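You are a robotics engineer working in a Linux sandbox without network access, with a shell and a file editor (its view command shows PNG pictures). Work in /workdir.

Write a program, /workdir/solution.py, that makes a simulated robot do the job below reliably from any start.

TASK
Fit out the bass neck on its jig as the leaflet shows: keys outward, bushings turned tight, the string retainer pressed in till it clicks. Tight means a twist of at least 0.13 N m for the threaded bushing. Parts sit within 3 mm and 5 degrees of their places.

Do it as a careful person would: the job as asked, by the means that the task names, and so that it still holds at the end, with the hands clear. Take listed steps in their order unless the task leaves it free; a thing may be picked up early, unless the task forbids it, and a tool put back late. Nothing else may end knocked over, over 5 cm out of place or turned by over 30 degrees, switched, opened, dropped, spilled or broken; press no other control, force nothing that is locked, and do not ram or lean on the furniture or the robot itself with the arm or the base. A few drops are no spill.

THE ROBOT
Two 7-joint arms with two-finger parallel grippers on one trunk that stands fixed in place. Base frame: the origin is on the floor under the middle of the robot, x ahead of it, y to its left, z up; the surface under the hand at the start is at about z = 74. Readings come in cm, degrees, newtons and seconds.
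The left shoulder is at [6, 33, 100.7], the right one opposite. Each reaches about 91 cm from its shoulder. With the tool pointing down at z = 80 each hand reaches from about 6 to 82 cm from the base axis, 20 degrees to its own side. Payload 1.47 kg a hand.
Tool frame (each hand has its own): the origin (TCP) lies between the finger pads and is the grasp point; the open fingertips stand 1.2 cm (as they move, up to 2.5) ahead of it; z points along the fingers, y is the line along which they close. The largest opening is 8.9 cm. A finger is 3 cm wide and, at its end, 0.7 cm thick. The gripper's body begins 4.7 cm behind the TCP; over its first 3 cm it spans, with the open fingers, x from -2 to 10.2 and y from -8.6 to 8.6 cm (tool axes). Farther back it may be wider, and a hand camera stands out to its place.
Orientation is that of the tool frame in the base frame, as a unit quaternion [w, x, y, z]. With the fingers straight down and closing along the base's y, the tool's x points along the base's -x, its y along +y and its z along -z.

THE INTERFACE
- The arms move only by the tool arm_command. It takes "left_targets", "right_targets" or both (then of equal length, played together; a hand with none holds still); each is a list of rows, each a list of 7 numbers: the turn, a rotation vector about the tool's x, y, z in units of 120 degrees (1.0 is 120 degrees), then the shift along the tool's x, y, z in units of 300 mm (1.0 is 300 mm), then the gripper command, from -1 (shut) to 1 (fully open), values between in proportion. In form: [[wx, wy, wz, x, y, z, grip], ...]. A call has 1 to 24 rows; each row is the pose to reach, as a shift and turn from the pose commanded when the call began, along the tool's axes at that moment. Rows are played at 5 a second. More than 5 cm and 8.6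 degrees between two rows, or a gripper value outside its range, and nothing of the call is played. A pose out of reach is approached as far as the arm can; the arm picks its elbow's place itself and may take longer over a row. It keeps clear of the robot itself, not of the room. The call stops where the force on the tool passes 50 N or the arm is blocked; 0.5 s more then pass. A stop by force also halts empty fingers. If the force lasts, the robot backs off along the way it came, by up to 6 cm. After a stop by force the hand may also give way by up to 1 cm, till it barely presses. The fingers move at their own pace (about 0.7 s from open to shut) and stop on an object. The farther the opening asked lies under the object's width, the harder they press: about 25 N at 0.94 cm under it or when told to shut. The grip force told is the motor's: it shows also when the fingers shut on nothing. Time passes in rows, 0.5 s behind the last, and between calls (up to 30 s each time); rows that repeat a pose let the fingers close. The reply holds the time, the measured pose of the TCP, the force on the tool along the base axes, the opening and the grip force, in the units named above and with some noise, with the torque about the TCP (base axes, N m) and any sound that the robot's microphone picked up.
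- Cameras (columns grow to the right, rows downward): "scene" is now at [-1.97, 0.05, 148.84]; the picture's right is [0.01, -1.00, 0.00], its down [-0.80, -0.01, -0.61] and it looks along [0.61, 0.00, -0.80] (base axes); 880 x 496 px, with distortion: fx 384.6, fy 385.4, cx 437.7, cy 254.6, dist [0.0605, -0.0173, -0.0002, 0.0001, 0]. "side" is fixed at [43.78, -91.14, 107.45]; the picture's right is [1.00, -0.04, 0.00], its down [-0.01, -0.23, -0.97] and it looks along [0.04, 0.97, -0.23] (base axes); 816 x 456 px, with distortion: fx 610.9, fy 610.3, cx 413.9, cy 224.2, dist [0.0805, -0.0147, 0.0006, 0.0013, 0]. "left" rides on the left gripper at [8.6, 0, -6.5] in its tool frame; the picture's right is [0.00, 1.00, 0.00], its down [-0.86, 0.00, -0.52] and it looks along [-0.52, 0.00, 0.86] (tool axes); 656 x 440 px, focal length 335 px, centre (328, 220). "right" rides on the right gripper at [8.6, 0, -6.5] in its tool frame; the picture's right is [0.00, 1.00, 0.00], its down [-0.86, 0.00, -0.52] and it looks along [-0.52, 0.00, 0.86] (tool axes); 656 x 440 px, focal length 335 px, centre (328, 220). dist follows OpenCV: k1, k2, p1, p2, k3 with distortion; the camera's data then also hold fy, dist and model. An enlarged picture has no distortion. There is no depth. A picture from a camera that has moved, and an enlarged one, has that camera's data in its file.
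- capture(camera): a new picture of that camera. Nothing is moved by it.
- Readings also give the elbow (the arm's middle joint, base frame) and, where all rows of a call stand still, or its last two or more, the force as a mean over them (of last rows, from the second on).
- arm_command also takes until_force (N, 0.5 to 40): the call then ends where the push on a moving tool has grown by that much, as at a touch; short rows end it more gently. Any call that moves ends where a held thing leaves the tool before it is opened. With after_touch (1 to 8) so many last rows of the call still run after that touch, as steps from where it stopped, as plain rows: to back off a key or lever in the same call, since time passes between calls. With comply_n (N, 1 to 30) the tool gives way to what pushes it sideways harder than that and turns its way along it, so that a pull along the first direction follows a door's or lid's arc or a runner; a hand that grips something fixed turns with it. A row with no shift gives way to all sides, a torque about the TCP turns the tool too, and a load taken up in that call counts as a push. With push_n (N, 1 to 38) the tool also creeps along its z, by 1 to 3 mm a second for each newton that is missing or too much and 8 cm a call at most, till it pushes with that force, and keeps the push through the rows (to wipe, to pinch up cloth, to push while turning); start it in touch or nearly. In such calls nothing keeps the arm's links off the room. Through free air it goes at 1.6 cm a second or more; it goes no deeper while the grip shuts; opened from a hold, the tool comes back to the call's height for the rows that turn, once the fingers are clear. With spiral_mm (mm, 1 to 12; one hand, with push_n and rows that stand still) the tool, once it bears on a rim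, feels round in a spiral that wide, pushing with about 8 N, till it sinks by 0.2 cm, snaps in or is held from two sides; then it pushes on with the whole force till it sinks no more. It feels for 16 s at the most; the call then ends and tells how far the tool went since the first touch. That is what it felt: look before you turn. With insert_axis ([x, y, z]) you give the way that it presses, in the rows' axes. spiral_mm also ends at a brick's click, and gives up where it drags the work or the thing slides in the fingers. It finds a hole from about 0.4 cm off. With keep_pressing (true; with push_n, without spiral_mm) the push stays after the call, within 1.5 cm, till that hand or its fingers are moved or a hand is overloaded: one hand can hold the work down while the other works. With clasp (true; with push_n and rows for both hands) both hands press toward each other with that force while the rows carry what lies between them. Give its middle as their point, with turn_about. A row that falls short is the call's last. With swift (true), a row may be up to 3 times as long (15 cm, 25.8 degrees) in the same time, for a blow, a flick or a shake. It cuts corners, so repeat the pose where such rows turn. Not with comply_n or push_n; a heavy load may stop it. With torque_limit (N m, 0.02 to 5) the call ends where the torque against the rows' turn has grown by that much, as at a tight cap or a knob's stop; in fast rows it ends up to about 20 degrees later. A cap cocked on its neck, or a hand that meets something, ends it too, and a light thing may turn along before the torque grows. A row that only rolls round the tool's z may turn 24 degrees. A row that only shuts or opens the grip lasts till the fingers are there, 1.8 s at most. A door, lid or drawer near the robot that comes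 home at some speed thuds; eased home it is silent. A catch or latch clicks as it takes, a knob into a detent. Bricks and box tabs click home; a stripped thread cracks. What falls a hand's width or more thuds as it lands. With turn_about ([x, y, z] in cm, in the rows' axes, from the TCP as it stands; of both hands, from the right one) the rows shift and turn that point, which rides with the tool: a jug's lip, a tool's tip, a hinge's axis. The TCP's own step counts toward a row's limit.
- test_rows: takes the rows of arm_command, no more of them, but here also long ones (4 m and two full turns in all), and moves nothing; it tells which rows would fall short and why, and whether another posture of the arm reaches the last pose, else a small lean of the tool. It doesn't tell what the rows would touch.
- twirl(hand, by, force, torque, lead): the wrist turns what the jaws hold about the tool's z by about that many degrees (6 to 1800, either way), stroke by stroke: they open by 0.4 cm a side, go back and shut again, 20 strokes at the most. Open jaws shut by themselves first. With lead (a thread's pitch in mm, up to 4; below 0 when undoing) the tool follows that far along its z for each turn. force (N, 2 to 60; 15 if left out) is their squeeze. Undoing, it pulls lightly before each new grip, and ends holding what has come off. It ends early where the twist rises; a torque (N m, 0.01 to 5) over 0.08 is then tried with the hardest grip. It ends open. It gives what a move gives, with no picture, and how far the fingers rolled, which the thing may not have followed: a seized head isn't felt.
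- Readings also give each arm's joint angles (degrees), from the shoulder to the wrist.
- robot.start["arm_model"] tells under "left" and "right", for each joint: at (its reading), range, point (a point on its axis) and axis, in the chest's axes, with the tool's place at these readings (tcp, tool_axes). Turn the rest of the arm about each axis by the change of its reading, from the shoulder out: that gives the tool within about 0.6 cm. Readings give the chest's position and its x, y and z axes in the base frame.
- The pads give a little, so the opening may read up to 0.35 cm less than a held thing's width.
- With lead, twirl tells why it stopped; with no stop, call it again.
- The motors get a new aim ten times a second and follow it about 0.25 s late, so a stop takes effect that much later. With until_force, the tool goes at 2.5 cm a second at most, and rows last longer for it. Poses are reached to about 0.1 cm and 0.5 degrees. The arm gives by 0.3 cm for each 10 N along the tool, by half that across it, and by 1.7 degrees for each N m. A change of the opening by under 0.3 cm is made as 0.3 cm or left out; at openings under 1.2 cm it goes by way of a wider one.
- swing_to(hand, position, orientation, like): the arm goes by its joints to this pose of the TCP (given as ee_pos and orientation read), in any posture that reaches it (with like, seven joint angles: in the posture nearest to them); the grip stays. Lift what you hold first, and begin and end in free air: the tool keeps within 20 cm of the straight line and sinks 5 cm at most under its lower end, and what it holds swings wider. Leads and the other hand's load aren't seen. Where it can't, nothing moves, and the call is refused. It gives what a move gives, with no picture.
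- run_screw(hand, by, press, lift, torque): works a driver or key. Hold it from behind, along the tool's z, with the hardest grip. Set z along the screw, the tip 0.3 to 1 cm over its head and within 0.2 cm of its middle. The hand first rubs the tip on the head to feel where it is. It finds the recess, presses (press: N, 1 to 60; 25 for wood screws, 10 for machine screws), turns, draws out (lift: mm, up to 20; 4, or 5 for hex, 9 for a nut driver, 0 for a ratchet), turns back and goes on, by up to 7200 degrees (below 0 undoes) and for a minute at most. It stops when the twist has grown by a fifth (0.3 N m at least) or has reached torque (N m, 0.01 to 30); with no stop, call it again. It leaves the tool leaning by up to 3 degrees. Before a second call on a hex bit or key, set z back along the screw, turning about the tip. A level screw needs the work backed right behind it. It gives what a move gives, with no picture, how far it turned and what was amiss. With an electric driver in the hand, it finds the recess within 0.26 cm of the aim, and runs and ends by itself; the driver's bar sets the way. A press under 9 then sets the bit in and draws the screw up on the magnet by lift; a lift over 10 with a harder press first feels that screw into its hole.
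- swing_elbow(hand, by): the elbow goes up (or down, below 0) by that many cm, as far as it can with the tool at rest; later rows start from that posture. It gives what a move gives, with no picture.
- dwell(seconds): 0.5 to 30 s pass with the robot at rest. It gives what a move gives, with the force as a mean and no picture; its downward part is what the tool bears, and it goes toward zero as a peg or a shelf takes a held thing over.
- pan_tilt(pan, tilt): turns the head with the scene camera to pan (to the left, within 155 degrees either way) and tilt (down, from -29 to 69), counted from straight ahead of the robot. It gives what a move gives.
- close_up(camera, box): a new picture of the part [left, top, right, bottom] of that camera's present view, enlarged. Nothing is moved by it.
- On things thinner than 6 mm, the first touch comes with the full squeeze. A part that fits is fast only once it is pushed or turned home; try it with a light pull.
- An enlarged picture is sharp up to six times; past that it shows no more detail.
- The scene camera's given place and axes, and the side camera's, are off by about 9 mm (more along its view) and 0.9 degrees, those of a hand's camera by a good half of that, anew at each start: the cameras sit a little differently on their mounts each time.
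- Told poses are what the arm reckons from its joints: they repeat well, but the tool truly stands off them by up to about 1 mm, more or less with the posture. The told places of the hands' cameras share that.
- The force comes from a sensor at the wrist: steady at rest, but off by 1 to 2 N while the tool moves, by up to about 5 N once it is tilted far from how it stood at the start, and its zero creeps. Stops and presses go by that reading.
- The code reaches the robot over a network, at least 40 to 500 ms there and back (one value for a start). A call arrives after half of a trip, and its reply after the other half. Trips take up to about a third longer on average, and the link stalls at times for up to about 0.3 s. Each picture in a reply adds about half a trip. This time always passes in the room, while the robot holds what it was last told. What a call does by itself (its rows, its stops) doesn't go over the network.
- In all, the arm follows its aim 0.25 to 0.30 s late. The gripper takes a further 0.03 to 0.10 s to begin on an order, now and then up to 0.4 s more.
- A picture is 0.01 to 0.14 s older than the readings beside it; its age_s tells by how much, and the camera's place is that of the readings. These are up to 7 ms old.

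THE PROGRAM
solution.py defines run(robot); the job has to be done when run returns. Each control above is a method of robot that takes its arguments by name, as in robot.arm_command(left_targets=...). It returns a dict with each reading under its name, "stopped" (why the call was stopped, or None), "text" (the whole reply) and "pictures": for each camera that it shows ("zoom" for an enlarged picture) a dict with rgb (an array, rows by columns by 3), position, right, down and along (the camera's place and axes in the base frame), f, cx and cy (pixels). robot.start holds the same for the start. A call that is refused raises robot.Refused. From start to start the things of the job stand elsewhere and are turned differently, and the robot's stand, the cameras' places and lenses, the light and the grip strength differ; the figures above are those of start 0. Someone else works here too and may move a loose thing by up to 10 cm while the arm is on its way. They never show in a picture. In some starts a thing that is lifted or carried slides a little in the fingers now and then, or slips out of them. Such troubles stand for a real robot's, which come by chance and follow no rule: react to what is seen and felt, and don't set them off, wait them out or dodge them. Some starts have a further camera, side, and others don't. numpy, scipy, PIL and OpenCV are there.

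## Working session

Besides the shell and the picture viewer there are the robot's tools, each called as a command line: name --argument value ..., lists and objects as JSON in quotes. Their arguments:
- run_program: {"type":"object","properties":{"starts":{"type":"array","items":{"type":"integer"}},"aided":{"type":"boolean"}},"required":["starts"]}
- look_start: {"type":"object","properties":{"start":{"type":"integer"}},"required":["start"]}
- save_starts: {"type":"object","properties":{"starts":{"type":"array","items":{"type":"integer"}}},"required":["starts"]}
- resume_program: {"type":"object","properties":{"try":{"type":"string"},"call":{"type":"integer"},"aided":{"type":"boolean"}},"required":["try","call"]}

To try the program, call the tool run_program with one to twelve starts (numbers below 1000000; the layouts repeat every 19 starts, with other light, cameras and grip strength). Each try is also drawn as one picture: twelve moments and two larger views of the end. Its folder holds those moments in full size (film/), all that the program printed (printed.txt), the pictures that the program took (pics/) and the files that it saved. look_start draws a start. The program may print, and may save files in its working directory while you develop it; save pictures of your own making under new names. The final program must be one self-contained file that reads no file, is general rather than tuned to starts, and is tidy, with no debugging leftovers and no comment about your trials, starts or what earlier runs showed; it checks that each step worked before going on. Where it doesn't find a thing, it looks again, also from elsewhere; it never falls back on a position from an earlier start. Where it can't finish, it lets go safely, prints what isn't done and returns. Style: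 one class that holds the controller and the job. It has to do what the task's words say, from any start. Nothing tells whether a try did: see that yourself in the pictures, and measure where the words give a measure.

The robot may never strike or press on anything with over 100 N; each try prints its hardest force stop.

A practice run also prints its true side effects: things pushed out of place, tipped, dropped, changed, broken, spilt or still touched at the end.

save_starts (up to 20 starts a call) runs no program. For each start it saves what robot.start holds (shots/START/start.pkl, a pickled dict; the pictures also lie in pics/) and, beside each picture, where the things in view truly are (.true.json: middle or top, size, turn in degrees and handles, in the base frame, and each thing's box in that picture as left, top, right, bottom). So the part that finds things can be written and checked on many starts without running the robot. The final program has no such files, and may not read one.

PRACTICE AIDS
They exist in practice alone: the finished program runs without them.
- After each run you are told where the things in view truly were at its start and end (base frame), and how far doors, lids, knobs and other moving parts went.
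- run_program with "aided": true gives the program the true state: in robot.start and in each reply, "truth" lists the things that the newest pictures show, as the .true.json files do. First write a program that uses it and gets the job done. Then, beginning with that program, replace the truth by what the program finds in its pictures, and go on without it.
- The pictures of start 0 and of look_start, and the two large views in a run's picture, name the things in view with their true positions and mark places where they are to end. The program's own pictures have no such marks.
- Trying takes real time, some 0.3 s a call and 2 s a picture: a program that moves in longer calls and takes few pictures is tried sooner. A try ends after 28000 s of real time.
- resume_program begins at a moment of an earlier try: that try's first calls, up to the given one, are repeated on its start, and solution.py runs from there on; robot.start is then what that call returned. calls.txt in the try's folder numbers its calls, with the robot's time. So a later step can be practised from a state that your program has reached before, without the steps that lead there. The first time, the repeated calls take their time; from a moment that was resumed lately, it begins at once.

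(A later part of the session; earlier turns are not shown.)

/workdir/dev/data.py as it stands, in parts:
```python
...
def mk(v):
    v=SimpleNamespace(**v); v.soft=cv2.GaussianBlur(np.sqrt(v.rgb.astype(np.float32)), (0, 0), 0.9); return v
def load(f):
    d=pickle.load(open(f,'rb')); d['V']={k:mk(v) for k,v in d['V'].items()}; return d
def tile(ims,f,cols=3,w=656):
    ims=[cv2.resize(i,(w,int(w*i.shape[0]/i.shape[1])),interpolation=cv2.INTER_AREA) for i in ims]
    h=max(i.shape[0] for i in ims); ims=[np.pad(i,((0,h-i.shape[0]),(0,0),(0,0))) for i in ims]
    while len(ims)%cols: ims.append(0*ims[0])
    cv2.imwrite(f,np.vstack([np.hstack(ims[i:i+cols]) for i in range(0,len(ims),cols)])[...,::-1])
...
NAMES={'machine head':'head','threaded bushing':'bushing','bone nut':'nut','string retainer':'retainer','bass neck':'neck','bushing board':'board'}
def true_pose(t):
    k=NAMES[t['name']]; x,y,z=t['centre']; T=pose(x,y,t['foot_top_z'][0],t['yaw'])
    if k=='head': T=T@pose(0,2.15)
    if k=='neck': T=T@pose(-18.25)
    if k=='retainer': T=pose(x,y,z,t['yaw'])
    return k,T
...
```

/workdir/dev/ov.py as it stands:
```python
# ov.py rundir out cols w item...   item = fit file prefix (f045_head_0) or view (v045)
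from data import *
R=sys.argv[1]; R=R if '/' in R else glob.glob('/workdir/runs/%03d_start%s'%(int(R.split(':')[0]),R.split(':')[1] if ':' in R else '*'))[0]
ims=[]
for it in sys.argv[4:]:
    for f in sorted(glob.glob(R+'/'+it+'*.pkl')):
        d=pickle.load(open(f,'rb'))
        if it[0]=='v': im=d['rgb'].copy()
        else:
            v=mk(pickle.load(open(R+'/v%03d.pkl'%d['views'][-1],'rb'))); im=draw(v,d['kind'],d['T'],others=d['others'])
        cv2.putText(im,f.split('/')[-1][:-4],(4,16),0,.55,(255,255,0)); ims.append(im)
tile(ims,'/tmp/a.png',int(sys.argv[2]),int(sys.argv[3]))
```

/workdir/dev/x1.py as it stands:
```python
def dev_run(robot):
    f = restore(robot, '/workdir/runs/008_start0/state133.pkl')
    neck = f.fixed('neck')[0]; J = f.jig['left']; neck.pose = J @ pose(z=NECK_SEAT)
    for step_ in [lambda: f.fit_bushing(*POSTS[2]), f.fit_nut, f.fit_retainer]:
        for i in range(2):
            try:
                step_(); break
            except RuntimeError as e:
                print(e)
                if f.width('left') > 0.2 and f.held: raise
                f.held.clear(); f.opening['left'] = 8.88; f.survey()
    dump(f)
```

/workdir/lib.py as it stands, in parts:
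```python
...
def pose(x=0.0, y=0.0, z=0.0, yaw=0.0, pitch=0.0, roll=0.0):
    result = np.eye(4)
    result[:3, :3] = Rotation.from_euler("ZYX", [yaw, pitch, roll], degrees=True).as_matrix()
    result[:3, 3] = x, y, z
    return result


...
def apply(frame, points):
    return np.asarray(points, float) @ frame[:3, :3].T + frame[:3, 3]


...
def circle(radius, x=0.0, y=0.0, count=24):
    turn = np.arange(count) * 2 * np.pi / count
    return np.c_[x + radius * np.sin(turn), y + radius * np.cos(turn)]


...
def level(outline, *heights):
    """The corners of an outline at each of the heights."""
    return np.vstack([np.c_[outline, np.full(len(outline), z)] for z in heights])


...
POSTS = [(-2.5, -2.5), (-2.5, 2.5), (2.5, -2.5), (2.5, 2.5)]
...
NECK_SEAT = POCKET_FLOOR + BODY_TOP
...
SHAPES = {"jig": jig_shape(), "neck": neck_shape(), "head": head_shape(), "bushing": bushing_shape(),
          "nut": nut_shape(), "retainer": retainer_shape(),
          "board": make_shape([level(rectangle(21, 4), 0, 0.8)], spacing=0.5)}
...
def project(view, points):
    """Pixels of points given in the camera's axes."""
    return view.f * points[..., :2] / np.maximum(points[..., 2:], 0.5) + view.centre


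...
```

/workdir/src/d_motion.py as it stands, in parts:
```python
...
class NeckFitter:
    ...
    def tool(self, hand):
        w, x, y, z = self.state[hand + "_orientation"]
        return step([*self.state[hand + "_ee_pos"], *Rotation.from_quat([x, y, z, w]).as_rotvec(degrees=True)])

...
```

```bash
cd /workdir; cut -c1-300 runs/012_start0/log.txt | grep -v "swing<travel\|swing<park\|rise\|genexpr\|fit take" | sed 's/ arm_c//; s/ M \[.*\] / /'
```

```text
== fit_bushing (2.5, -2.5) call 133
#137 225s move<travel l n=3  [47.44 -6.72 81.39] yaw 50.9 tilt 0.3 w 2.67 F [0.0, 0.2, -0.2] q [42, 30, 2, 102, -1, 48, -84] 
#139 228s move<take l n=2 {'until_force': 5} [47.43 -6.75 77.46] yaw 50.9 tilt 0.3 w 2.67 F [0.1, 0.5, -0.2] q [42, 34, 2, 103, -2, 43, -84] 
#140 229s grip<take l n=2  [47.42 -6.75 77.46] yaw 50.9 tilt 0.3 w 0.00 F [-0.2, 0.4, -0.1] q [42, 34, 2, 103, -2, 43, -84] 
#141 230s move<take l n=3  [47.4  -6.76 78.92] yaw 50.9 tilt 0.3 w 0.00 F [-0.2, 0.5, -0.1] q [42, 33, 2, 102, -2, 45, -84] 
the bushing is not properly in the fingers
== survey () call 141
   things [('board', [43.3, -22.5], 90), ('bushing', [48.6, -16.7], 30), ('bushing', [38.5, -2.6], 20), ('bushing', [48.0, 1.8], 20), ('bushing', [38.0, -20.2], 0), ('nut', [46.6, 12.8], 80), ('retainer', [50.2, -32.1], -50)]
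== fit_bushing (2.5, -2.5) call 153
#158 265s move<travel l n=3  [47.93  1.88 81.3 ] yaw 50.6 tilt 0.3 w 2.64 F [-0.3, 0.6, -0.3] q [34, 22, 3, 116, -2, 42, -91] 
#160 268s move<take l n=2 {'until_force': 5} [47.97  1.89 77.39] yaw 50.6 tilt 0.3 w 2.64 F [-0.6, 0.7, -0.2] q [34, 26, 3, 116, -3, 37, -91] 
#161 269s grip<take l n=2  [47.98  1.88 77.41] yaw 50.6 tilt 0.3 w 1.68 F [-0.4, 0.5, 0.0] q [34, 26, 3, 116, -3, 37, -91] 
#162 271s move<take l n=3  [47.98  1.87 78.88] yaw 50.6 tilt 0.3 w 1.68 F [-0.1, 0.3, -0.3] q [33, 24, 4, 116, -2, 39, -91] 
#163 276s move<carry l n=24  [51.77  9.29 82.44] yaw -150.2 tilt 0.3 w 1.68 F [0.0, -0.2, -0.3] q [53, 22, -27, 116, 14, 45, 48] 
#164 280s move<carry l n=15  [53.84 13.43 84.49] yaw -60.3 tilt 0.3 w 1.68 F [-0.4, 0.4, -0.2] q [64, 24, -45, 115, 23, 50, 126] 
   fit sight_held bushing [165] sup 0.83 [53.81 13.44 81.08] yaw -89.9 d [ 0.04  0.01 -0.    0.    0.    0.3 ]
   fit sight_held bushing [165] sup 0.75 [53.73 13.59 81.24] yaw -90.0 d [ 0.13 -0.01 -0.16  0.11  0.41 -0.18]
   fit resight neck [165] sup 0.66 [56.21 16.05 76.6 ] yaw -89.9 d [-0.04 -0.07  0.    0.    0.    0.02]
#166 281s move<lower l n=2  [53.77 13.53 83.81] yaw -60.3 tilt 0.3 w 1.68 F [-0.2, 0.6, 0.0] q [63, 25, -44, 116, 23, 49, 126] 
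#167 285s move<lower l n=14 {'until_force': 8} [53.77 13.48 81.21] yaw -60.3 tilt 0.3 w 1.68 F [0.3, 0.2, 0.7] q [62, 28, -42, 116, 26, 46, 124] stopped in row 14 (left hand): TOUCH
#168 347s fit_bushing<<lambda> twirl l n=0 {'by': 1800, 'force': 15, 'torque': 0.18, 'lead': 0.8} [53.74 13.54 80.97] yaw -11.3 tilt 0.2 w 2.64 F [0.1, 0.5, -0.2] q [-8, 25, 32, 117, -19, 44, -156] 
     {'fingers rolled': 1210.0, 'strokes': 7}
#169 420s fit_bushing<<lambda> twirl l n=0 {'by': 1800, 'force': 15, 'torque': 0.18, 'lead': 0.8} [53.87 13.48 80.77] yaw 164.1 tilt 1.1 w 2.64 F [0.1, 0.7, -0.1] q [16, 22, 7, 116, -5, 43, 10] the twist at the wrist rose to the torque asked for
     {'fingers rolled': 947.0, 'strokes': 8}
#170 421s grip<release l n=2  [53.88 13.48 80.77] yaw 164.1 tilt 1.1 w 2.64 F [-0.1, 0.6, 0.0] q [16, 22, 7, 116, -5, 43, 10] 
#171 423s move<release l n=4  [53.91 13.52 83.81] yaw 164.2 tilt 1.1 w 2.64 F [0.2, 0.7, 0.0] q [16, 19, 7, 115, -4, 47, 9] 
== fit_nut () call 171
#176 431s move<travel l n=3  [45.11 13.09 81.15] yaw 168.7 tilt 0.2 w 1.83 F [0.3, 0.7, 0.0] q [27, 9, 0, 135, 0, 36, 16] 
#178 434s move<take l n=2 {'until_force': 5} [45.16 13.15 77.22] yaw 168.7 tilt 0.2 w 1.83 F [-0.3, 0.6, -0.1] q [27, 15, 0, 135, 0, 30, 15] 
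#179 435s grip<take l n=2  [45.16 13.15 77.22] yaw 168.7 tilt 0.1 w 0.61 F [-0.3, 0.7, 0.1] q [27, 15, 0, 135, 0, 30, 15] 
#180 436s move<take l n=3  [45.14 13.17 78.67] yaw 168.6 tilt 0.3 w 0.61 F [-0.3, 1.0, -1.7] q [27, 12, 0, 135, 0, 32, 15] 
#181 439s move<carry l n=8  [39.81  2.27 79.58] yaw 168.9 tilt 0.3 w 0.61 F [0.2, 0.4, -0.4] q [37, 14, 6, 131, -3, 35, 33] 
#182 440s move<lower l n=3  [39.8   2.25 77.81] yaw 168.8 tilt 0.3 w 0.61 F [-0.4, 0.4, -0.4] q [37, 16, 5, 132, -3, 32, 34] 
#183 442s move<lower l n=5 {'until_force': 4} [39.83  2.22 77.22] yaw 168.8 tilt 0.3 w 0.61 F [0.0, 0.6, 0.4] q [37, 17, 5, 132, -3, 31, 34] stopped in row 5 (left hand): TOUCH
#184 443s grip<release l n=2  [39.83  2.22 77.22] yaw 168.8 tilt 0.3 w 1.59 F [-0.2, 0.5, -0.1] q [37, 17, 5, 132, -3, 31, 34] 
#185 444s move<release l n=4  [39.81  2.24 80.23] yaw 168.9 tilt 0.3 w 1.59 F [-0.1, 0.5, -0.4] q [36, 13, 6, 131, -2, 36, 33] 
#190 453s move<travel l n=3  [41.33  1.83 81.3 ] yaw 168.6 tilt 0.3 w 1.88 F [0.0, 0.5, 0.1] q [40, 14, 1, 128, 0, 39, 30] 
#192 455s move<take l n=3 {'until_force': 5} [41.33  1.87 77.3 ] yaw 168.8 tilt 0.3 w 1.88 F [0.0, 0.4, 0.0] q [40, 19, 1, 128, 0, 32, 30] 
#193 457s grip<take l n=2  [41.32  1.87 77.3 ] yaw 168.8 tilt 0.3 w 0.61 F [-0.1, 0.3, 0.0] q [40, 19, 1, 128, 0, 32, 30] 
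#194 458s move<take l n=3  [41.27  1.89 78.77] yaw 168.8 tilt 0.3 w 0.61 F [0.2, 0.2, -0.2] q [40, 17, 1, 128, 0, 35, 30] 
#195 461s move<carry l n=10  [56.34  8.83 83.  ] yaw 179.7 tilt 0.4 w 0.61 F [0.2, 0.5, 0.0] q [29, 26, -4, 106, 3, 48, 23] 
   fit sight_held nut [196] sup 0.93 [56.33  8.82 79.71] yaw 90.1 d [ 0.    0.    0.    0.   -0.    0.35]
   fit sight_held nut [196] sup 0.93 [56.38  8.83 79.76] yaw 89.9 d [ 0.04 -0.01 -0.06  0.26 -0.16 -0.12]
   fit resight neck [196] sup 0.41 [56.37 15.86 76.6 ] yaw -89.7 d [0.15 0.08 0.   0.   0.   0.2 ]
#197 462s move<lower l n=2  [56.45  8.71 82.32] yaw -179.9 tilt 0.4 w 0.61 F [0.1, 0.5, 0.0] q [29, 27, -4, 106, 3, 47, 24] 
#198 464s move<lower l n=6 {'until_force': 4} [56.45  8.69 81.79] yaw -179.9 tilt 0.4 w 0.61 F [0.2, 0.4, 0.4] q [29, 28, -4, 106, 3, 47, 24] stopped in row 5 (left hand): TOUCH
   fit sight_held nut [199] sup 0.95 [56.44  8.67 78.5 ] yaw 90.7 d [-0.01  0.    0.    0.   -0.    0.25]
   fit sight_held nut [199] sup 0.93 [56.48  8.68 78.55] yaw 90.7 d [ 0.04  0.01 -0.05  0.27 -0.18 -0.18]
   fit resight neck [199] sup 0.36 [56.39 15.87 76.6 ] yaw -89.7 d [0.14 0.1  0.   0.   0.   0.15]
#200 465s move<lower l n=2  [56.46  8.72 82.32] yaw 179.5 tilt 0.8 w 0.61 F [0.2, 0.5, -0.4] q [28, 27, -3, 106, 3, 47, 23] 
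#201 467s move<lower l n=6 {'until_force': 4} [56.4   8.69 81.78] yaw 179.7 tilt 0.8 w 0.61 F [0.6, 0.5, 0.6] q [28, 27, -3, 106, 3, 46, 23] stopped in row 4 (left hand): TOUCH
   fit sight_held nut [202] sup 0.93 [56.39  8.65 78.49] yaw 90.2 d [-0.   -0.   -0.   -0.   -0.    0.05]
   fit sight_held nut [202] sup 0.93 [56.43  8.66 78.53] yaw 89.9 d [ 0.04 -0.01 -0.05  0.16 -0.06  0.26]
   fit resight neck [202] sup 0.40 [56.36 15.86 76.6 ] yaw -89.6 d [0.14 0.07 0.   0.   0.   0.27]
#203 468s move<lower l n=2  [56.4   8.79 82.38] yaw 179.5 tilt 0.9 w 0.61 F [0.2, -0.2, 0.8] q [28, 27, -3, 106, 3, 47, 23] 
#204 470s move<lower l n=7 {'until_force': 4} [56.41  8.76 81.78] yaw -179.8 tilt 0.9 w 0.61 F [0.6, -0.4, 0.9] q [28, 27, -3, 106, 3, 46, 23] stopped in row 5 (left hand): TOUCH
   fit sight_held nut [205] sup 0.91 [56.4   8.71 78.49] yaw 90.7 d [-0.   -0.   -0.   -0.   -0.    0.01]
   fit sight_held nut [205] sup 0.93 [56.43  8.72 78.53] yaw 90.6 d [ 0.04 -0.   -0.04  0.1   0.18  0.07]
   fit resight neck [205] sup 0.38 [56.37 15.9  76.6 ] yaw -89.6 d [0.1  0.08 0.   0.   0.   0.27]
#206 471s move<lower l n=2  [56.49  8.75 82.31] yaw -179.8 tilt 0.9 w 0.61 F [0.0, 0.4, -0.1] q [28, 27, -3, 106, 3, 47, 23] 
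#207 472s move<lower l n=6 {'until_force': 4} [56.5   8.74 81.79] yaw -179.8 tilt 0.9 w 0.61 F [0.1, 0.3, 0.5] q [28, 27, -3, 106, 3, 46, 23] stopped in row 4 (left hand): TOUCH
   fit sight_held nut [208] sup 0.93 [56.48  8.7  78.5 ] yaw 90.5 d [ 0.   -0.    0.    0.   -0.   -0.09]
   fit sight_held nut [208] sup 0.93 [56.52  8.71 78.54] yaw 90.4 d [ 0.04 -0.01 -0.04  0.07  0.09  0.23]
   fit resight neck [208] sup 0.39 [56.35 15.88 76.6 ] yaw -89.6 d [0.13 0.06 0.   0.   0.   0.3 ]
#209 474s move<lower l n=2  [56.43  8.72 82.25] yaw -179.8 tilt 0.9 w 0.61 F [0.0, 0.2, -0.2] q [28, 27, -3, 106, 3, 47, 23] 
#210 475s move<lower l n=6 {'until_force': 4} [56.48  8.74 81.8 ] yaw -179.9 tilt 0.9 w 0.61 F [0.1, 0.3, 0.6] q [28, 27, -3, 106, 3, 46, 23] stopped in row 4 (left hand): TOUCH
   fit sight_held nut [211] sup 0.93 [56.46  8.71 78.51] yaw 90.4 d [ 0.   -0.    0.   -0.    0.    0.04]
   fit sight_held nut [211] sup 0.93 [56.5   8.71 78.55] yaw 90.4 d [ 0.05 -0.   -0.05  0.06  0.19  0.  ]
   fit resight neck [211] sup 0.39 [56.36 15.88 76.6 ] yaw -89.6 d [0.12 0.07 0.   0.   0.   0.31]
#212 477s move<lower l n=2  [56.46  8.74 82.31] yaw -179.9 tilt 0.9 w 0.61 F [0.1, 0.3, -0.2] q [28, 27, -3, 106, 3, 47, 23] 
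#213 478s move<lower l n=6 {'until_force': 4} [56.42  8.75 81.79] yaw -179.9 tilt 0.9 w 0.61 F [0.3, 0.5, 0.2] q [28, 27, -3, 106, 3, 46, 23] stopped in row 4 (left hand): TOUCH
   fit sight_held nut [214] sup 0.93 [56.4   8.72 78.5 ] yaw 90.5 d [-0.  -0.   0.   0.   0.   0.2]
   fit sight_held nut [214] sup 0.93 [56.44  8.72 78.55] yaw 90.4 d [ 0.05  0.   -0.05  0.01  0.1  -0.13]
   fit resight neck [214] sup 0.39 [56.37 15.91 76.6 ] yaw -89.7 d [0.1  0.08 0.   0.   0.   0.21]
#215 480s move<lower l n=2  [56.4   8.73 82.27] yaw -179.8 tilt 0.9 w 0.61 F [-0.2, 0.4, -0.1] q [29, 26, -3, 107, 3, 46, 24] 
#216 481s move<lower l n=6 {'until_force': 4} [56.4   8.75 81.82] yaw -179.8 tilt 0.9 w 0.61 F [0.1, 0.5, 0.3] q [28, 27, -3, 107, 3, 46, 24] stopped in row 4 (left hand): TOUCH
   fit sight_held nut [217] sup 0.91 [56.4   8.72 78.53] yaw 90.3 d [ 0.01 -0.   -0.   -0.    0.   -0.13]
   fit sight_held nut [217] sup 0.93 [56.45  8.72 78.58] yaw 90.4 d [ 0.05 -0.   -0.05 -0.03  0.25  0.08]
   fit resight neck [217] sup 0.40 [56.35 15.89 76.6 ] yaw -89.6 d [0.11 0.06 0.   0.   0.   0.29]
#218 482s move<lower l n=2  [56.37  8.78 82.3 ] yaw -179.8 tilt 1.1 w 0.61 F [0.3, -1.1, -0.1] q [28, 26, -3, 107, 3, 46, 24] 
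#219 484s move<lower l n=6 {'until_force': 4} [56.33  8.87 81.74] yaw -179.8 tilt 0.8 w 0.61 F [0.0, 0.6, 0.0] q [28, 27, -3, 107, 3, 46, 24] stopped in row 4 (left hand): TOUCH
   fit sight_held nut [220] sup 0.93 [56.33  8.85 78.45] yaw 90.2 d [-0.   -0.   -0.   -0.    0.   -0.08]
   fit sight_held nut [220] sup 0.93 [56.39  8.85 78.51] yaw 90.2 d [ 0.06  0.   -0.07 -0.08  0.21  0.06]
   fit resight neck [220] sup 0.44 [56.37 15.97 76.6 ] yaw -90.3 d [ 0.04  0.08  0.    0.    0.   -0.41]
#221 485s move<lower l n=2  [56.34  8.89 82.32] yaw 179.7 tilt 1.3 w 0.61 F [-0.2, 0.2, -0.4] q [28, 26, -3, 106, 4, 47, 22] 
#222 487s move<lower l n=6 {'until_force': 4} [56.35  8.91 81.38] yaw 179.8 tilt 1.3 w 0.61 F [-0.1, 0.6, 0.3] q [28, 27, -3, 107, 4, 46, 22] stopped in row 6 (left hand): TOUCH
#223 488s grip<release l n=2  [56.35  8.91 81.38] yaw 179.8 tilt 1.3 w 1.59 F [-0.1, 0.6, -0.1] q [28, 27, -3, 107, 4, 46, 22] 
#224 490s move<release l n=4  [56.32  8.93 84.4 ] yaw 179.8 tilt 1.3 w 1.59 F [-0.1, 0.8, 0.0] q [28, 24, -3, 106, 3, 50, 23] 
== fit_retainer () call 224
#232 502s move<travel r n=3  [ 50.56 -31.5   80.77] yaw -123.9 tilt 0.3 w 2.55 F [-0.5, -0.3, -0.4] q [1, 11, 1, 133, -1, 36, -54] 
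#234 505s move<take r n=2 {'until_force': 5} [ 50.56 -31.45  76.89] yaw -120.3 tilt 0.1 w 2.55 F [0.0, -0.5, 2.8] q [0, 16, 2, 134, -1, 30, -57] 
#235 506s grip<take r n=2  [ 50.55 -31.47  77.  ] yaw -120.3 tilt 0.1 w 1.59 F [0.2, -0.8, 4.0] q [0, 16, 2, 134, -1, 30, -57] 
#236 508s move<take r n=3  [ 50.49 -31.47  78.21] yaw -120.3 tilt 0.1 w 1.59 F [-0.2, -0.4, -0.8] q [0, 14, 2, 134, -1, 32, -57] 
#237 512s move<carry r n=17  [41.49  2.07 79.53] yaw -123.8 tilt 0.3 w 1.59 F [-0.3, -0.1, -0.8] q [30, 21, 15, 122, -8, 38, -6] 
#238 513s move<lower r n=3  [41.32  2.05 77.58] yaw -124.3 tilt 0.2 w 1.59 F [-0.5, -0.3, -0.1] q [31, 23, 14, 122, -10, 36, -4] 
#239 515s move<lower r n=5 {'until_force': 4} [41.34  2.01 77.  ] yaw -124.3 tilt 0.2 w 1.59 F [-0.1, -0.2, 0.2] q [31, 24, 14, 122, -10, 35, -4] stopped in row 5 (right hand): TOUCH
#240 516s grip<release r n=2  [41.34  2.01 77.  ] yaw -124.3 tilt 0.2 w 2.61 F [-0.2, 0.1, -0.3] q [31, 24, 14, 122, -10, 35, -4] 
#241 518s move<release r n=4  [41.32  2.04 80.03] yaw -124.3 tilt 0.3 w 2.61 F [-0.1, -0.2, -0.6] q [30, 20, 15, 122, -8, 39, -5] 
#247 528s move<travel l n=3  [42.72  0.77 80.79] yaw 164.5 tilt 0.2 w 1.59 F [0.0, 0.1, 0.2] q [39, 17, 2, 124, -1, 39, 27] 
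#249 531s move<take l n=3 {'until_force': 5} [42.71  0.71 76.81] yaw 165.1 tilt 0.2 w 1.59 F [0.0, 0.6, -0.1] q [40, 22, 2, 124, -2, 34, 28] 
#250 532s grip<take l n=2  [42.7   0.71 76.81] yaw 165.1 tilt 0.2 w 0.96 F [-0.1, 0.5, -0.2] q [40, 22, 2, 124, -2, 34, 28] 
#251 533s move<take l n=3  [42.71  0.72 78.33] yaw 165.1 tilt 0.2 w 0.96 F [0.0, 0.5, -0.1] q [39, 20, 2, 124, -2, 36, 28] 
the retainer is not properly in the fingers
Traceback (most recent call last):
  File "solution.py", line 1144, in run
    try: (globals().get('dev_run') or _run)(robot)
         ~~~~~~~~~~~~~~~~~~~~~~~~~~~~~~~~~~^^^^^^^
  File "solution.py", line 1158, in dev_run
    step_(); break
    ~~~~~^^
  File "solution.py", line 1133, in w
    out = fn(self, *a, **k)
  File "solution.py", line 1064, in fit_retainer
    self.fetch("right", "retainer", [self.loose("retainer")[0].pose])
    ~~~~~~~~~~^^^^^^^^^^^^^^^^^^^^^^^^^^^^^^^^^^^^^^^^^^^^^^^^^^^^^^^
  File "solution.py", line 966, in fetch
    self.move_into_the_open(thing)
    ~~~~~~~~~~~~~~~~~~~~~~~^^^^^^^
  File "solution.py", line 951, in move_into_the_open
    self.take(thing, grasp, [view])
    ~~~~~~~~~^^^^^^^^^^^^^^^^^^^^^^
  File "solution.py", line 859, in take
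    self.check_hold(hand)
    ~~~~~~~~~~~~~~~^^^^^^
  File "solution.py", line 864, in check_hold
    raise RuntimeError(f"the {held.thing.kind} is not properly in the fingers")
RuntimeError: the retainer is not properly in the fingers
```

```bash
cd /workdir; grep -n "retainer" runs/012_start0/log.txt | grep fit | cut -c1-150; cd dev; python3 ov.py 12 3 600 f196_neck f165_neck f230_retainer_0 f233_retainer_1 f245_retainer_0 f248_retainer_1
```

```text
123:== fit_retainer () call 224
127:   fit <genexpr> retainer [228] sup 0.32 [ 50.11 -32.14  74.4 ] yaw -44.3 d [ 0.03 -0.07  0.   -0.   -0.   -5.67]
128:   fit <genexpr> retainer [228] sup 0.27 [ 50.24 -31.81  74.4 ] yaw -57.0 d [-0.23 -0.16  0.   -0.    0.   -3.03]
129:   fit <genexpr> retainer [228] sup 0.32 [ 50.49 -31.42  74.8 ] yaw 64.8 d [ 0.    0.04 -0.11 -4.78  0.    0.  ]
131:   fit <genexpr> retainer [230] sup 0.36 [ 50.53 -31.51  74.8 ] yaw 63.2 d [ 0.   -0.08 -0.07  1.55  0.   -0.  ]
132:   fit <genexpr> retainer [230] sup 0.27 [ 50.42 -31.55  74.4 ] yaw 38.0 d [ 0.08 -0.04  0.    0.   -0.    1.98]
133:   fit <genexpr> retainer [230] sup 0.42 [ 50.59 -31.52  74.8 ] yaw 56.0 d [ 0.   -0.02 -0.14  4.04  0.   -0.  ]
136:   fit take retainer [230, 233] sup 0.32 [ 50.55 -31.54  74.8 ] yaw 58.7 d [ 0.    0.03 -0.03 -2.73  0.    0.  ]
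137:   fit take retainer [233] sup 0.33 [ 50.49 -31.54  74.8 ] yaw 59.6 d [ 0.    0.05 -0.04 -0.9   0.    0.  ]
149:   fit <genexpr> retainer [245] sup 0.27 [41.09  2.03 74.8 ] yaw 64.0 d [-0.    0.22 -0.02 -8.43 -0.02 -0.03]
150:   fit <genexpr> retainer [245] sup 0.47 [41.07  1.39 74.4 ] yaw 103.5 d [-0.22 -0.24  0.   -0.   -0.   -3.55]
151:   fit <genexpr> retainer [245] sup 0.55 [40.41  1.34 74.8 ] yaw 164.6 d [ 0.   -0.26  0.07  5.38  0.   -0.  ]
154:   fit take retainer [245, 248] sup 0.48 [40.41  1.33 74.8 ] yaw 163.7 d [ 0.    0.01 -0.    0.94  0.   -0.  ]
155:   fit take retainer [248] sup 0.47 [40.45  1.29 74.8 ] yaw 165.2 d [ 0.    0.03 -0.05 -1.51  0.    0.  ]
169:  File "solution.py", line 1064, in fit_retainer
```

View /tmp/a.png

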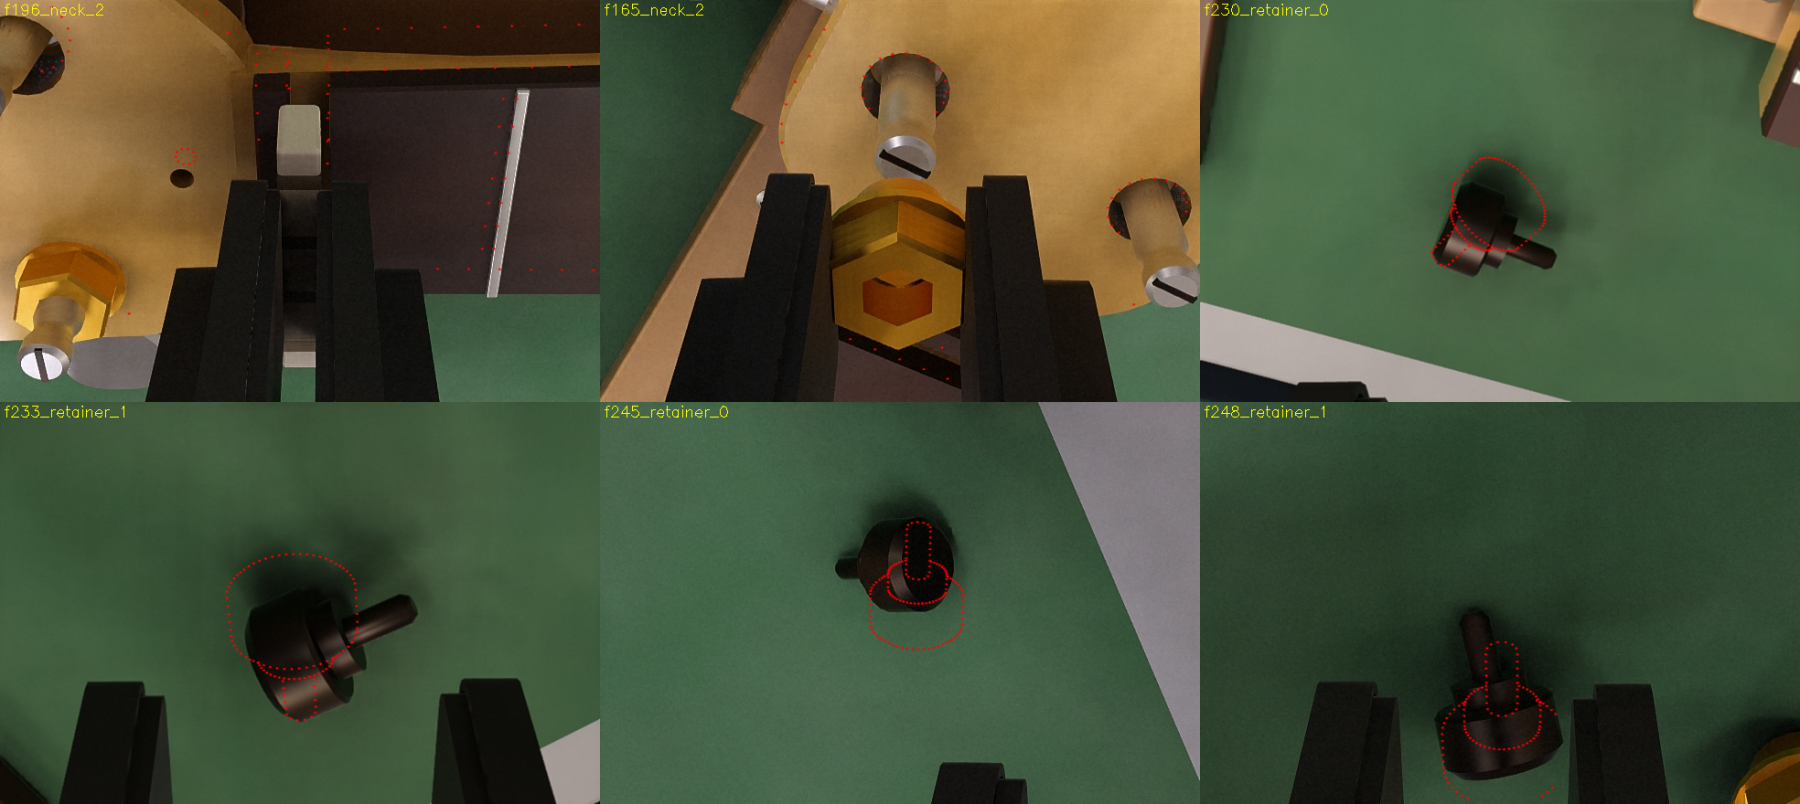

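```bash
cd /workdir/dev; cat > t13.py <<'EOF'
from data import *
def V(r,n): return mk(pickle.load(open(glob.glob('/workdir/runs/%03d_start*/v%03d.pkl'%(r,n))[0],'rb')))
s=pickle.load(open('/workdir/runs/008_start0/state133.pkl','rb'))
N=s['jig']['left']@pose(z=NECK_SEAT)
ims=[]
for r,n in ((12,196),(12,220),(9,136)):
    v=V(r,n); print(v.tool[:3,3],v.camera[:3,3],v.f,v.centre,v.rgb.shape)
    x,y=np.meshgrid(np.arange(1,12,0.02),np.arange(4,-4,-0.02))
    P=apply(N,np.dstack([x,y,np.full_like(x,1.47)]))
    im=cv2.remap(v.rgb,project(v,apply(inv(v.camera),P)).astype(np.float32),None,cv2.INTER_CUBIC)
    im=(255*(im/255.)**.6).astype(np.uint8)
    for gx in range(1,12): cv2.line(im,(int((gx-1)/.02),0),(int((gx-1)/.02),550),(0,0,255),1); cv2.putText(im,str(gx),(int((gx-1)/.02),12),0,.4,(255,255,255))
    for gy in range(-4,5): cv2.line(im,(0,int((4-gy)/.02)),(825,int((4-gy)/.02)),(0,0,255),1); cv2.putText(im,str(gy),(0,int((4-gy)/.02)),0,.4,(255,255,255))
    ims.append(im)
for r,n in ((12,228),(12,230),(12,233)):
    v=V(r,n); c=project(v,apply(inv(v.camera),[50.6,-32.0,74.8])); h=v.f*2/norm(v.camera[:3,3]-[50.6,-32,74.8])
    im=cv2.getRectSubPix(v.rgb,(int(2*h*1.375),int(2*h)),tuple(map(float,c))); ims.append(cv2.resize((255*(im/255.)**.45).astype(np.uint8),(550,400),interpolation=cv2.INTER_CUBIC))
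tile(ims,'/tmp/a.png',3,550)
EOF
python3 t13.py
```

```text
[56.34  8.83 83.  ] [64.69  8.58 89.58] 847.6 [341.4 101.7] (440, 656, 3)
[56.33  8.87 81.74] [64.64  8.76 88.37] 847.6 [341.4 101.7] (440, 656, 3)
[56.28 12.9  91.11] [56.04  4.57 97.71] 711.3 [329.6 229.1] (440, 656, 3)
```

View /tmp/a.png

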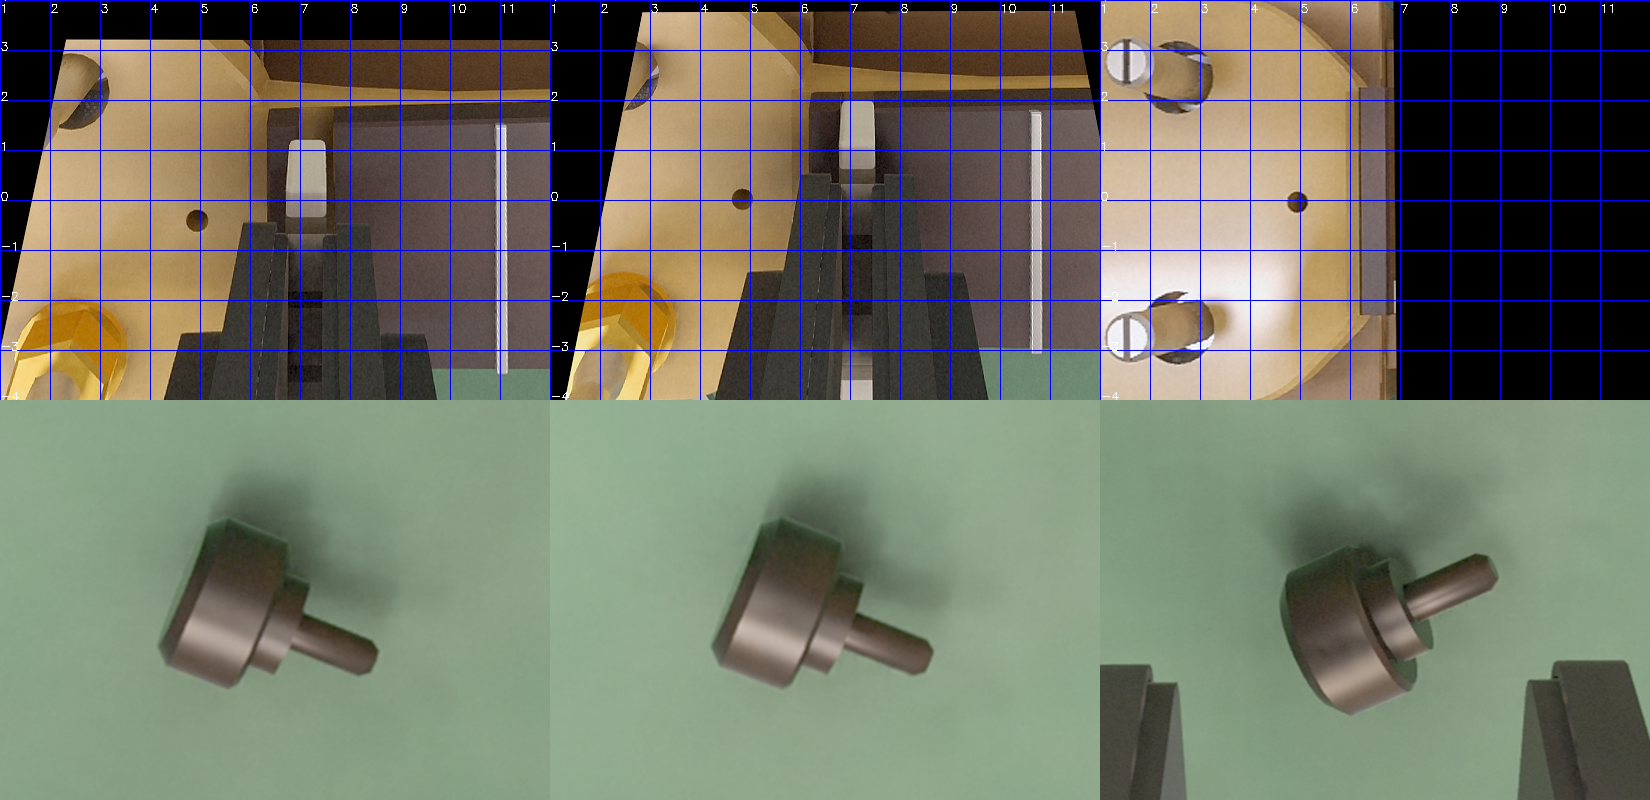

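```bash
cd /workdir/dev; cat > t13.py <<'EOF'
from data import *
def V(r,n): return mk(pickle.load(open(glob.glob('/workdir/runs/%03d_start*/v%03d.pkl'%(r,n))[0],'rb')))
s=pickle.load(open('/workdir/runs/008_start0/state133.pkl','rb'))
N=s['jig']['left']@pose(z=NECK_SEAT)
for n in (196,199,202,205,208,211,214,217,220):
    v=V(12,n)
    x,y=np.meshgrid(np.arange(4.2,5.5,0.01),np.arange(-1,1,0.01))
    P=apply(N,np.dstack([x,y,np.full_like(x,1.47)]))
    im=cv2.remap(v.rgb,project(v,apply(inv(v.camera),P)).astype(np.float32),None,cv2.INTER_CUBIC)[...,0]
    m=im<0.6*np.median(im); print(n,v.tool[:3,3],x[m].mean().round(2),y[m].mean().round(2),np.sqrt(m.sum()*1e-4/np.pi).round(3))
ims=[V(12,n).rgb for n in (196,199,217,220)]
tile(ims,'/tmp/a.png',2,656)
EOF
python3 t13.py; ls ../runs/012_start0/film
```

```text
196 [56.34  8.83 83.  ] 4.93 -0.4 0.219
199 [56.45  8.69 81.79] 4.91 -0.45 0.219
202 [56.4   8.69 81.78] 4.92 -0.44 0.22
205 [56.41  8.76 81.78] 4.88 -0.43 0.219
208 [56.5   8.74 81.79] 4.9 -0.46 0.219
211 [56.48  8.74 81.8 ] 4.89 -0.45 0.218
214 [56.42  8.75 81.79] 4.87 -0.45 0.218
217 [56.4   8.75 81.82] 4.88 -0.45 0.219
220 [56.33  8.87 81.74] 4.84 0.02 0.209
00_219s.png
01_232s.png
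02_245s.png
03_260s.png
04_276s.png
05_347s.png
06_420s.png
07_443s.png
08_467s.png
09_494s.png
10_521s.png
11_533s.png
```

View /tmp/a.png

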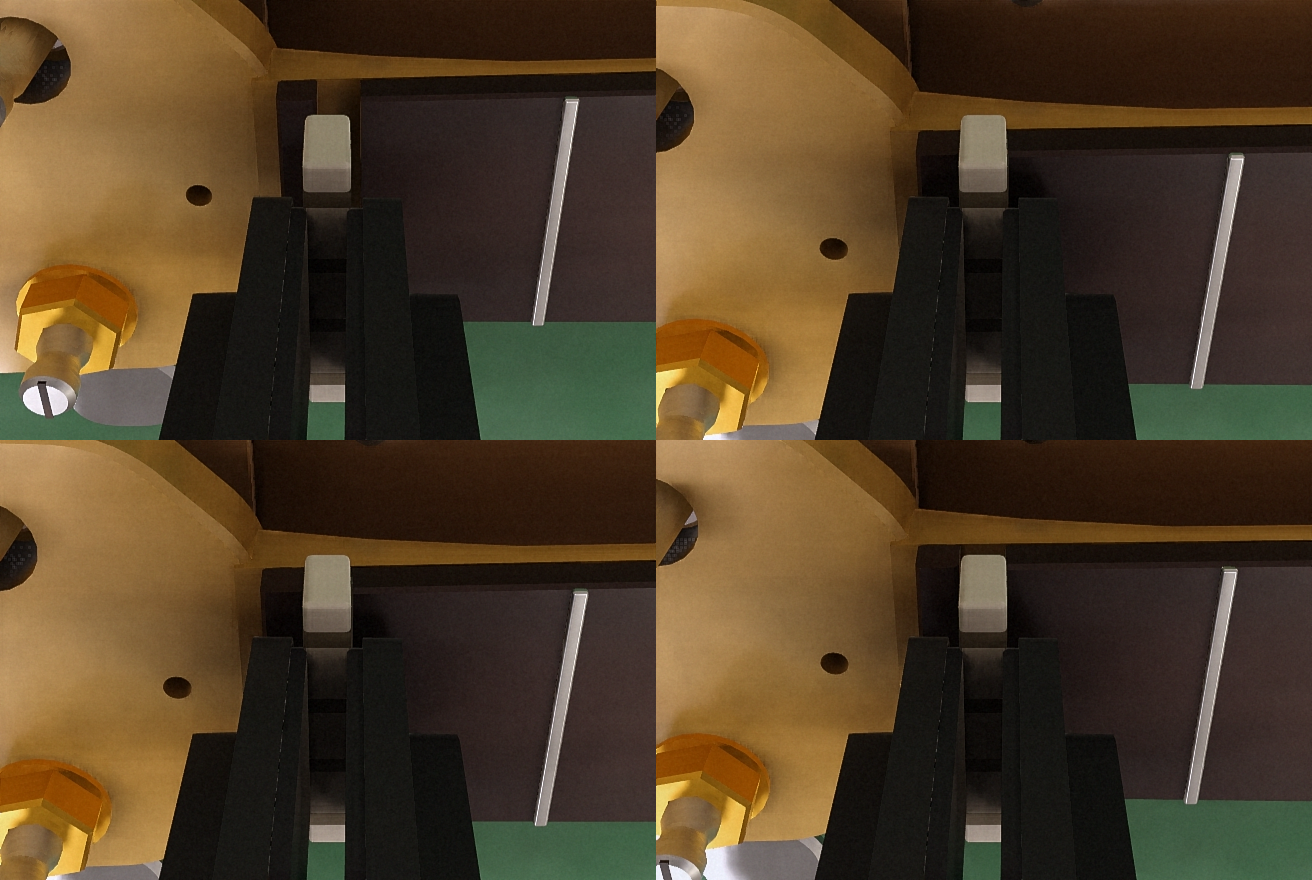

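```bash
cd /workdir/dev; cat headfit2.py; cat > t14.py <<'EOF'
from data import *
import json
PL={0:(56.3,16),1:(61.3,11),2:(51.3,26),3:(61.3,11),4:(61.3,11),5:(56.3,16),6:(56.3,11),7:(71.3,16),8:(41.3,16),9:(51.3,11),10:(51.3,26),11:(61.3,16),12:(61.3,16),13:(61.3,26),14:(61.3,16),15:(51.3,11),16:(56.3,11),17:(51.3,16),18:(51.3,16)}
for n in range(19):
    T={}
    for f in glob.glob('/workdir/shots/%d/pics/*.true.json'%n):
        d=json.load(open(f)); d=d if isinstance(d,list) else d.get('things',d)
        for t in d:
            if t['name'] in NAMES: T[(t['name'],tuple(t['centre']))]=t
    J=pose(*PL[n],74,-90)
    keys=np.vstack([apply(J@pose(x,y,1.2,0 if y<0 else 180),SHAPES['head'].points) for x,y in POSTS]); K=KDTree(keys[:,:2])
    out=[]
    for t in T.values():
        k,P=true_pose(t); d=K.query(apply(P,SHAPES[k].points)[:,:2])[0].min()
        if d<3: out.append('%s %.1f'%(k,d))
    print(n,len(T),out)
print([t for t in T.values() if 'bush' in t['name'] or 'retain' in t['name'] or 'neck' in t['name']][:7])
EOF
python3 t14.py | cut -c1-1800
```

```text
from data import *
import lib
vs,T=pickle.load(open('headviews.pkl','rb')); V=[mk(v) for v in vs]; G=[0]*len(V)
for n,g in ((40,1),(43,1),(57,2),(48,3)):
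    V.append(mk(pickle.load(open('/workdir/runs/007_start0/v%03d.pkl'%n,'rb')))); G.append(g)
P=dict(kc=4.15,r0=1.15,r1=0,r2=-.04,r3=0.0,r4=0,kz=1.24,c=.14,kz2=1.07,a=2.88,b=2.28,bz=1.4,bc=.06,pr=.35,pz=4.85,pr2=.45,pz2=4.72,cr=.6,cz=1.8,
 x0=43.39,y0=4.1,w0=142.6,x1=64.1,y1=21.83,w1=-16.8,x2=63.37,y2=32.83,w2=-137,x3=53.83,y3=18.5,w3=-89.7)
def edges(P):
    t=np.arange(40)*2*np.pi/40
    r=P['r0']+P['r2']*np.cos(2*t)+P['r3']*np.cos(3*t)+P['r4']*np.cos(4*t)
    K=lambda r:np.c_[r*np.sin(t),-P['kc']-r*np.cos(t)]
    def loop(L,n=1):
        A=np.repeat(L,n,0); B=np.repeat(np.roll(L,-1,0),n,0); s=np.tile((np.arange(n)+.5)/n,len(L))[:,None]
        return np.c_[A+(B-A)*s,(B-A)/norm(B-A,axis=1,keepdims=True)]
    E=[loop(level(K(r),P['kz'])),loop(level(K(r+P['c']),P['kz2'])),loop(level(rectangle(P['a'],P['b']),P['bz']),10),loop(level(rectangle(P['a']+2*P['bc'],P['b']+2*P['bc']),P['bz']-P['bc']),10),
       loop(level(circle(P['pr']),P['pz'])),loop(level(circle(P['pr2']),P['pz2'])),loop(level(circle(P['cr']),P['cz']))]
    return np.vstack(E),np.concatenate([[i]*len(e) for i,e in enumerate(E)])
def fr(P,g): return pose(P['x%d'%g],P['y%d'%g],74 if g<3 else 77.06,P['w%d'%g])
def pix(P,v,g,d=0):
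    E,_=edges(P); return project(v,apply(inv(v.camera)@fr(P,g),E[:,:3]+d*E[:,3:]))
t=np.arange(28)*2*np.pi/28; key=np.c_[(1.19-.45*np.cos(t))*np.sin(t),-4.40-1.09*np.cos(t)+.26*np.cos(2*t)]
q=key-[0,-4.15]; th=np.arctan2(q[:,0],-q[:,1]); co=np.linalg.lstsq(np.cos(th[:,None]*np.arange(5)),norm(q,axis=1),rcond=None)[0]; print(co)
P.update(r0=co[0],kc=4.15+co[1],r2=co[2],r3=co[3],r4=co[4])
free=[k for k in P if k!='r1']; P0=dict(P)
for it,rad in enumerate((4,3,3,2,2,2,2,2)):
    obs=[]
    for v,g in zip(V,G):
        E,lab=edges(P); F=fr(P,g); eye=apply(inv(F),v.camera[:3,3])
        ok=in_sight(v,apply(F,E[:,:3]))&~screened(E[:,:3],eye,[SHAPES['head'].planes[2]],0.0)|((lab==4)|(lab==5))&in_sight(v,apply(F,E[:,:3]))
        out=np.c_[E[:,4],-E[:,3]]; sgn=np.where((lab==2)|(lab==3),1,np.where(lab<2,1,-1)); away=(out*(eye-E[:,:3])[:,:2]).sum(1)*sgn<-.3*norm((eye-E[:,:3])[:,:2],axis=1)
        ok&=~(away&np.isin(lab,(1,3,5)))
        p=pix(P,v,g); tg=pix(P,v,g,.01)-p; tg/=norm(tg,axis=1,keepdims=True)
        o,n,s=find_edges(v,p,tg,rad); obs.append((p+n*o[:,None],n,s*ok))
    res=lambda P:np.concatenate([((pix(P,v,g)-q)*n).sum(1) for v,g,(q,n,s) in zip(V,G,obs)])
    w=np.concatenate([o[2] for o in obs]); r=res(P); J=np.array([(res({**P,k:P[k]+1e-4})-r)/1e-4 for k in free]).T; dx=np.zeros(len(free))
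    L=np.array([.1 if k[0] in 'xyw' else 30 for k in free]); e=np.array([P[k]-P0[k] for k in free])
    for i in range(6):
        ww=w/(1+((r+J@dx)/.7)**2); dx=-np.linalg.solve(J.T@(J*ww[:,None])+np.diag(L**2),J.T@(ww*r)+L**2*e)
    for k,d in zip(free,dx): P[k]+=d
print(' '.join('%s=%.3f'%(k,P[k]) for k in free)); r=res(P); lab=np.tile(edges(P)[1],len(V))
print([round(float(np.median(abs(r[(lab==i)&(w>.5)]))),2) for i in range(7)])
ims=[]
for v,g,o in list(zip(V,G,obs))[0:10]:
    p=pix(P,v,g); c=(p.min(0)+p.max(0))/2; im=cv2.resize(cv2.getRectSubPix(v.rgb,(300,300),tuple(c)),None,fx=2,fy=2,interpolation=cv2.INTER_CUBIC)
    for q in (p[o[2]>0]-c+149.5)*2+.5: cv2.circle(im,(int(q[0]*16),int(q[1]*16)),14,(255,0,0),-1,cv2.LINE_AA,4)
    ims.append(im)
tile([ims[i] for i in (0,1,4,7,8,9)],'/tmp/a.png',3,600)
0 12 ['head 0.0', 'neck 2.0', 'nut 0.0']
1 12 []
2 12 ['head 1.4', 'neck 1.3']
3 12 ['head 0.1', 'neck 0.1']
4 12 []
5 12 ['head 2.6']
6 12 ['bushing 1.7']
7 12 ['head 1.3', 'head 2.8', 'neck 0.0', 'bushing 0.3']
8 12 ['nut 0.0']
9 12 ['head 0.0']
10 12 ['head 1.2', 'head 1.5']
11 12 ['head 1.5']
12 12 ['head 1.9', 'head 1.4']
13 12 ['head 2.7', 'neck 2.6']
14 12 ['neck 0.0', 'retainer 2.3']
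15 12 ['neck 1.5']
16 12 ['head 0.0']
17 12 ['neck 0.9', 'nut 1.5']
18 12 ['head 3.0', 'neck 1.2']
[{'name': 'bass neck', 'centre': [66.6, -3.0, 75.0], 'size': [49.5, 8.8, 2.1], 'yaw': -85.0, 'tilt': 0, 'foot_top_z': [74.0, 76.1], 'box': [65, 256, 379, 319]}, {'name': 'threaded bushing', 'centre': [33.6, -23.9, 74.8], 'size': [1.9, 2.0, 1.6], 'yaw': 33.0, 'tilt': 0, 'foot_top_z': [74.0, 75.6]}, {'name': 'threaded bushing', 'centre': [47.0, -29.8, 74.8], 'size': [1.9, 2.0, 1.6], 'yaw': 72.0, 'tilt': 0, 'foot_top_z': [74.0, 75.6], 'box': [0, 173, 9, 188]}, {'name': 'threaded bushing', 'centre': [36.1, -7.3, 74.8], 'size': [1.9, 2.0, 1.6], 'yaw': -69.0, 'tilt': 0, 'foot_top_z': [74.0, 75.6], 'box': [135, 82, 156, 102]}, {'name': 'threaded bushing', 'centre': [44.5, -20.8, 74.8], 'size': [1.9, 2.0, 1.6], 'yaw': 55.0, 'tilt': 0, 'foot_top_z': [74.0, 75.6], 'box': [47, 154, 69, 170]}, {'name': 'string retainer', 'centre': [48.8, -34.9, 74.8], 'size': [1.6, 1.6, 2.0], 'yaw': -120.0, 'tilt': 90, 'foot_top_z': [74.0, 75.6]}, {'name': 'bushing board', 'centre': [38.3, -22.5, 74.9], 'size': [21.0, 4.0, 1.8], 'yaw': -90.0, 'tilt': 0, 'foot_top_z': [74.0, 75.8], 'box': [0, 93, 121, 129]}]
```

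```bash
cd /workdir/dev; cat > t15.py <<'EOF'
from data import *
import lib
from scipy.optimize import minimize
def F(r,name):
    R=glob.glob('/workdir/runs/%03d_start*'%r)[0]; d=pickle.load(open(glob.glob(R+'/'+name+'*.pkl')[0],'rb'))
    return mk(pickle.load(open(R+'/v%03d.pkl'%d['views'][-1],'rb'))),d['T']
S=[F(10,'f160_bushing_0'),F(10,'f163_bushing_0'),F(12,'f165_bushing_0'),F(9,'f146_bushing_1')]
ims=[]
for v,T in S:
    c=project(v,apply(inv(v.camera)@T,[0,0,.8])); h=int(v.f*1.5/norm(v.camera[:3,3]-T[:3,3]))
    k=450/(2*h)
    im=cv2.resize((255*(cv2.getRectSubPix(v.rgb,(2*h,2*h),tuple(map(float,c)))/255.)**.5).astype(np.uint8),(450,450),interpolation=cv2.INTER_CUBIC)
    d=v.camera[:3,3]-T[:3,3]; d[2]=0; d/=norm(d)
    for r,z,col in ((.6,0,(255,0,0)),(.99,.6,(0,255,0)),(.99,.78,(0,255,255)),(.99,1.0,(255,0,255))):
        for p in project(v,apply(inv(v.camera)@T,level(circle(r,count=16),z))):
            q=(p-c)*k+224.5; cv2.circle(im,(int(q[0]*16),int(q[1]*16)),22,col,-1,cv2.LINE_AA,4)
    ims.append(im)
tile(ims,'/tmp/a.png',4,450)
EOF
python3 t15.py
```

```text
(no output)
```

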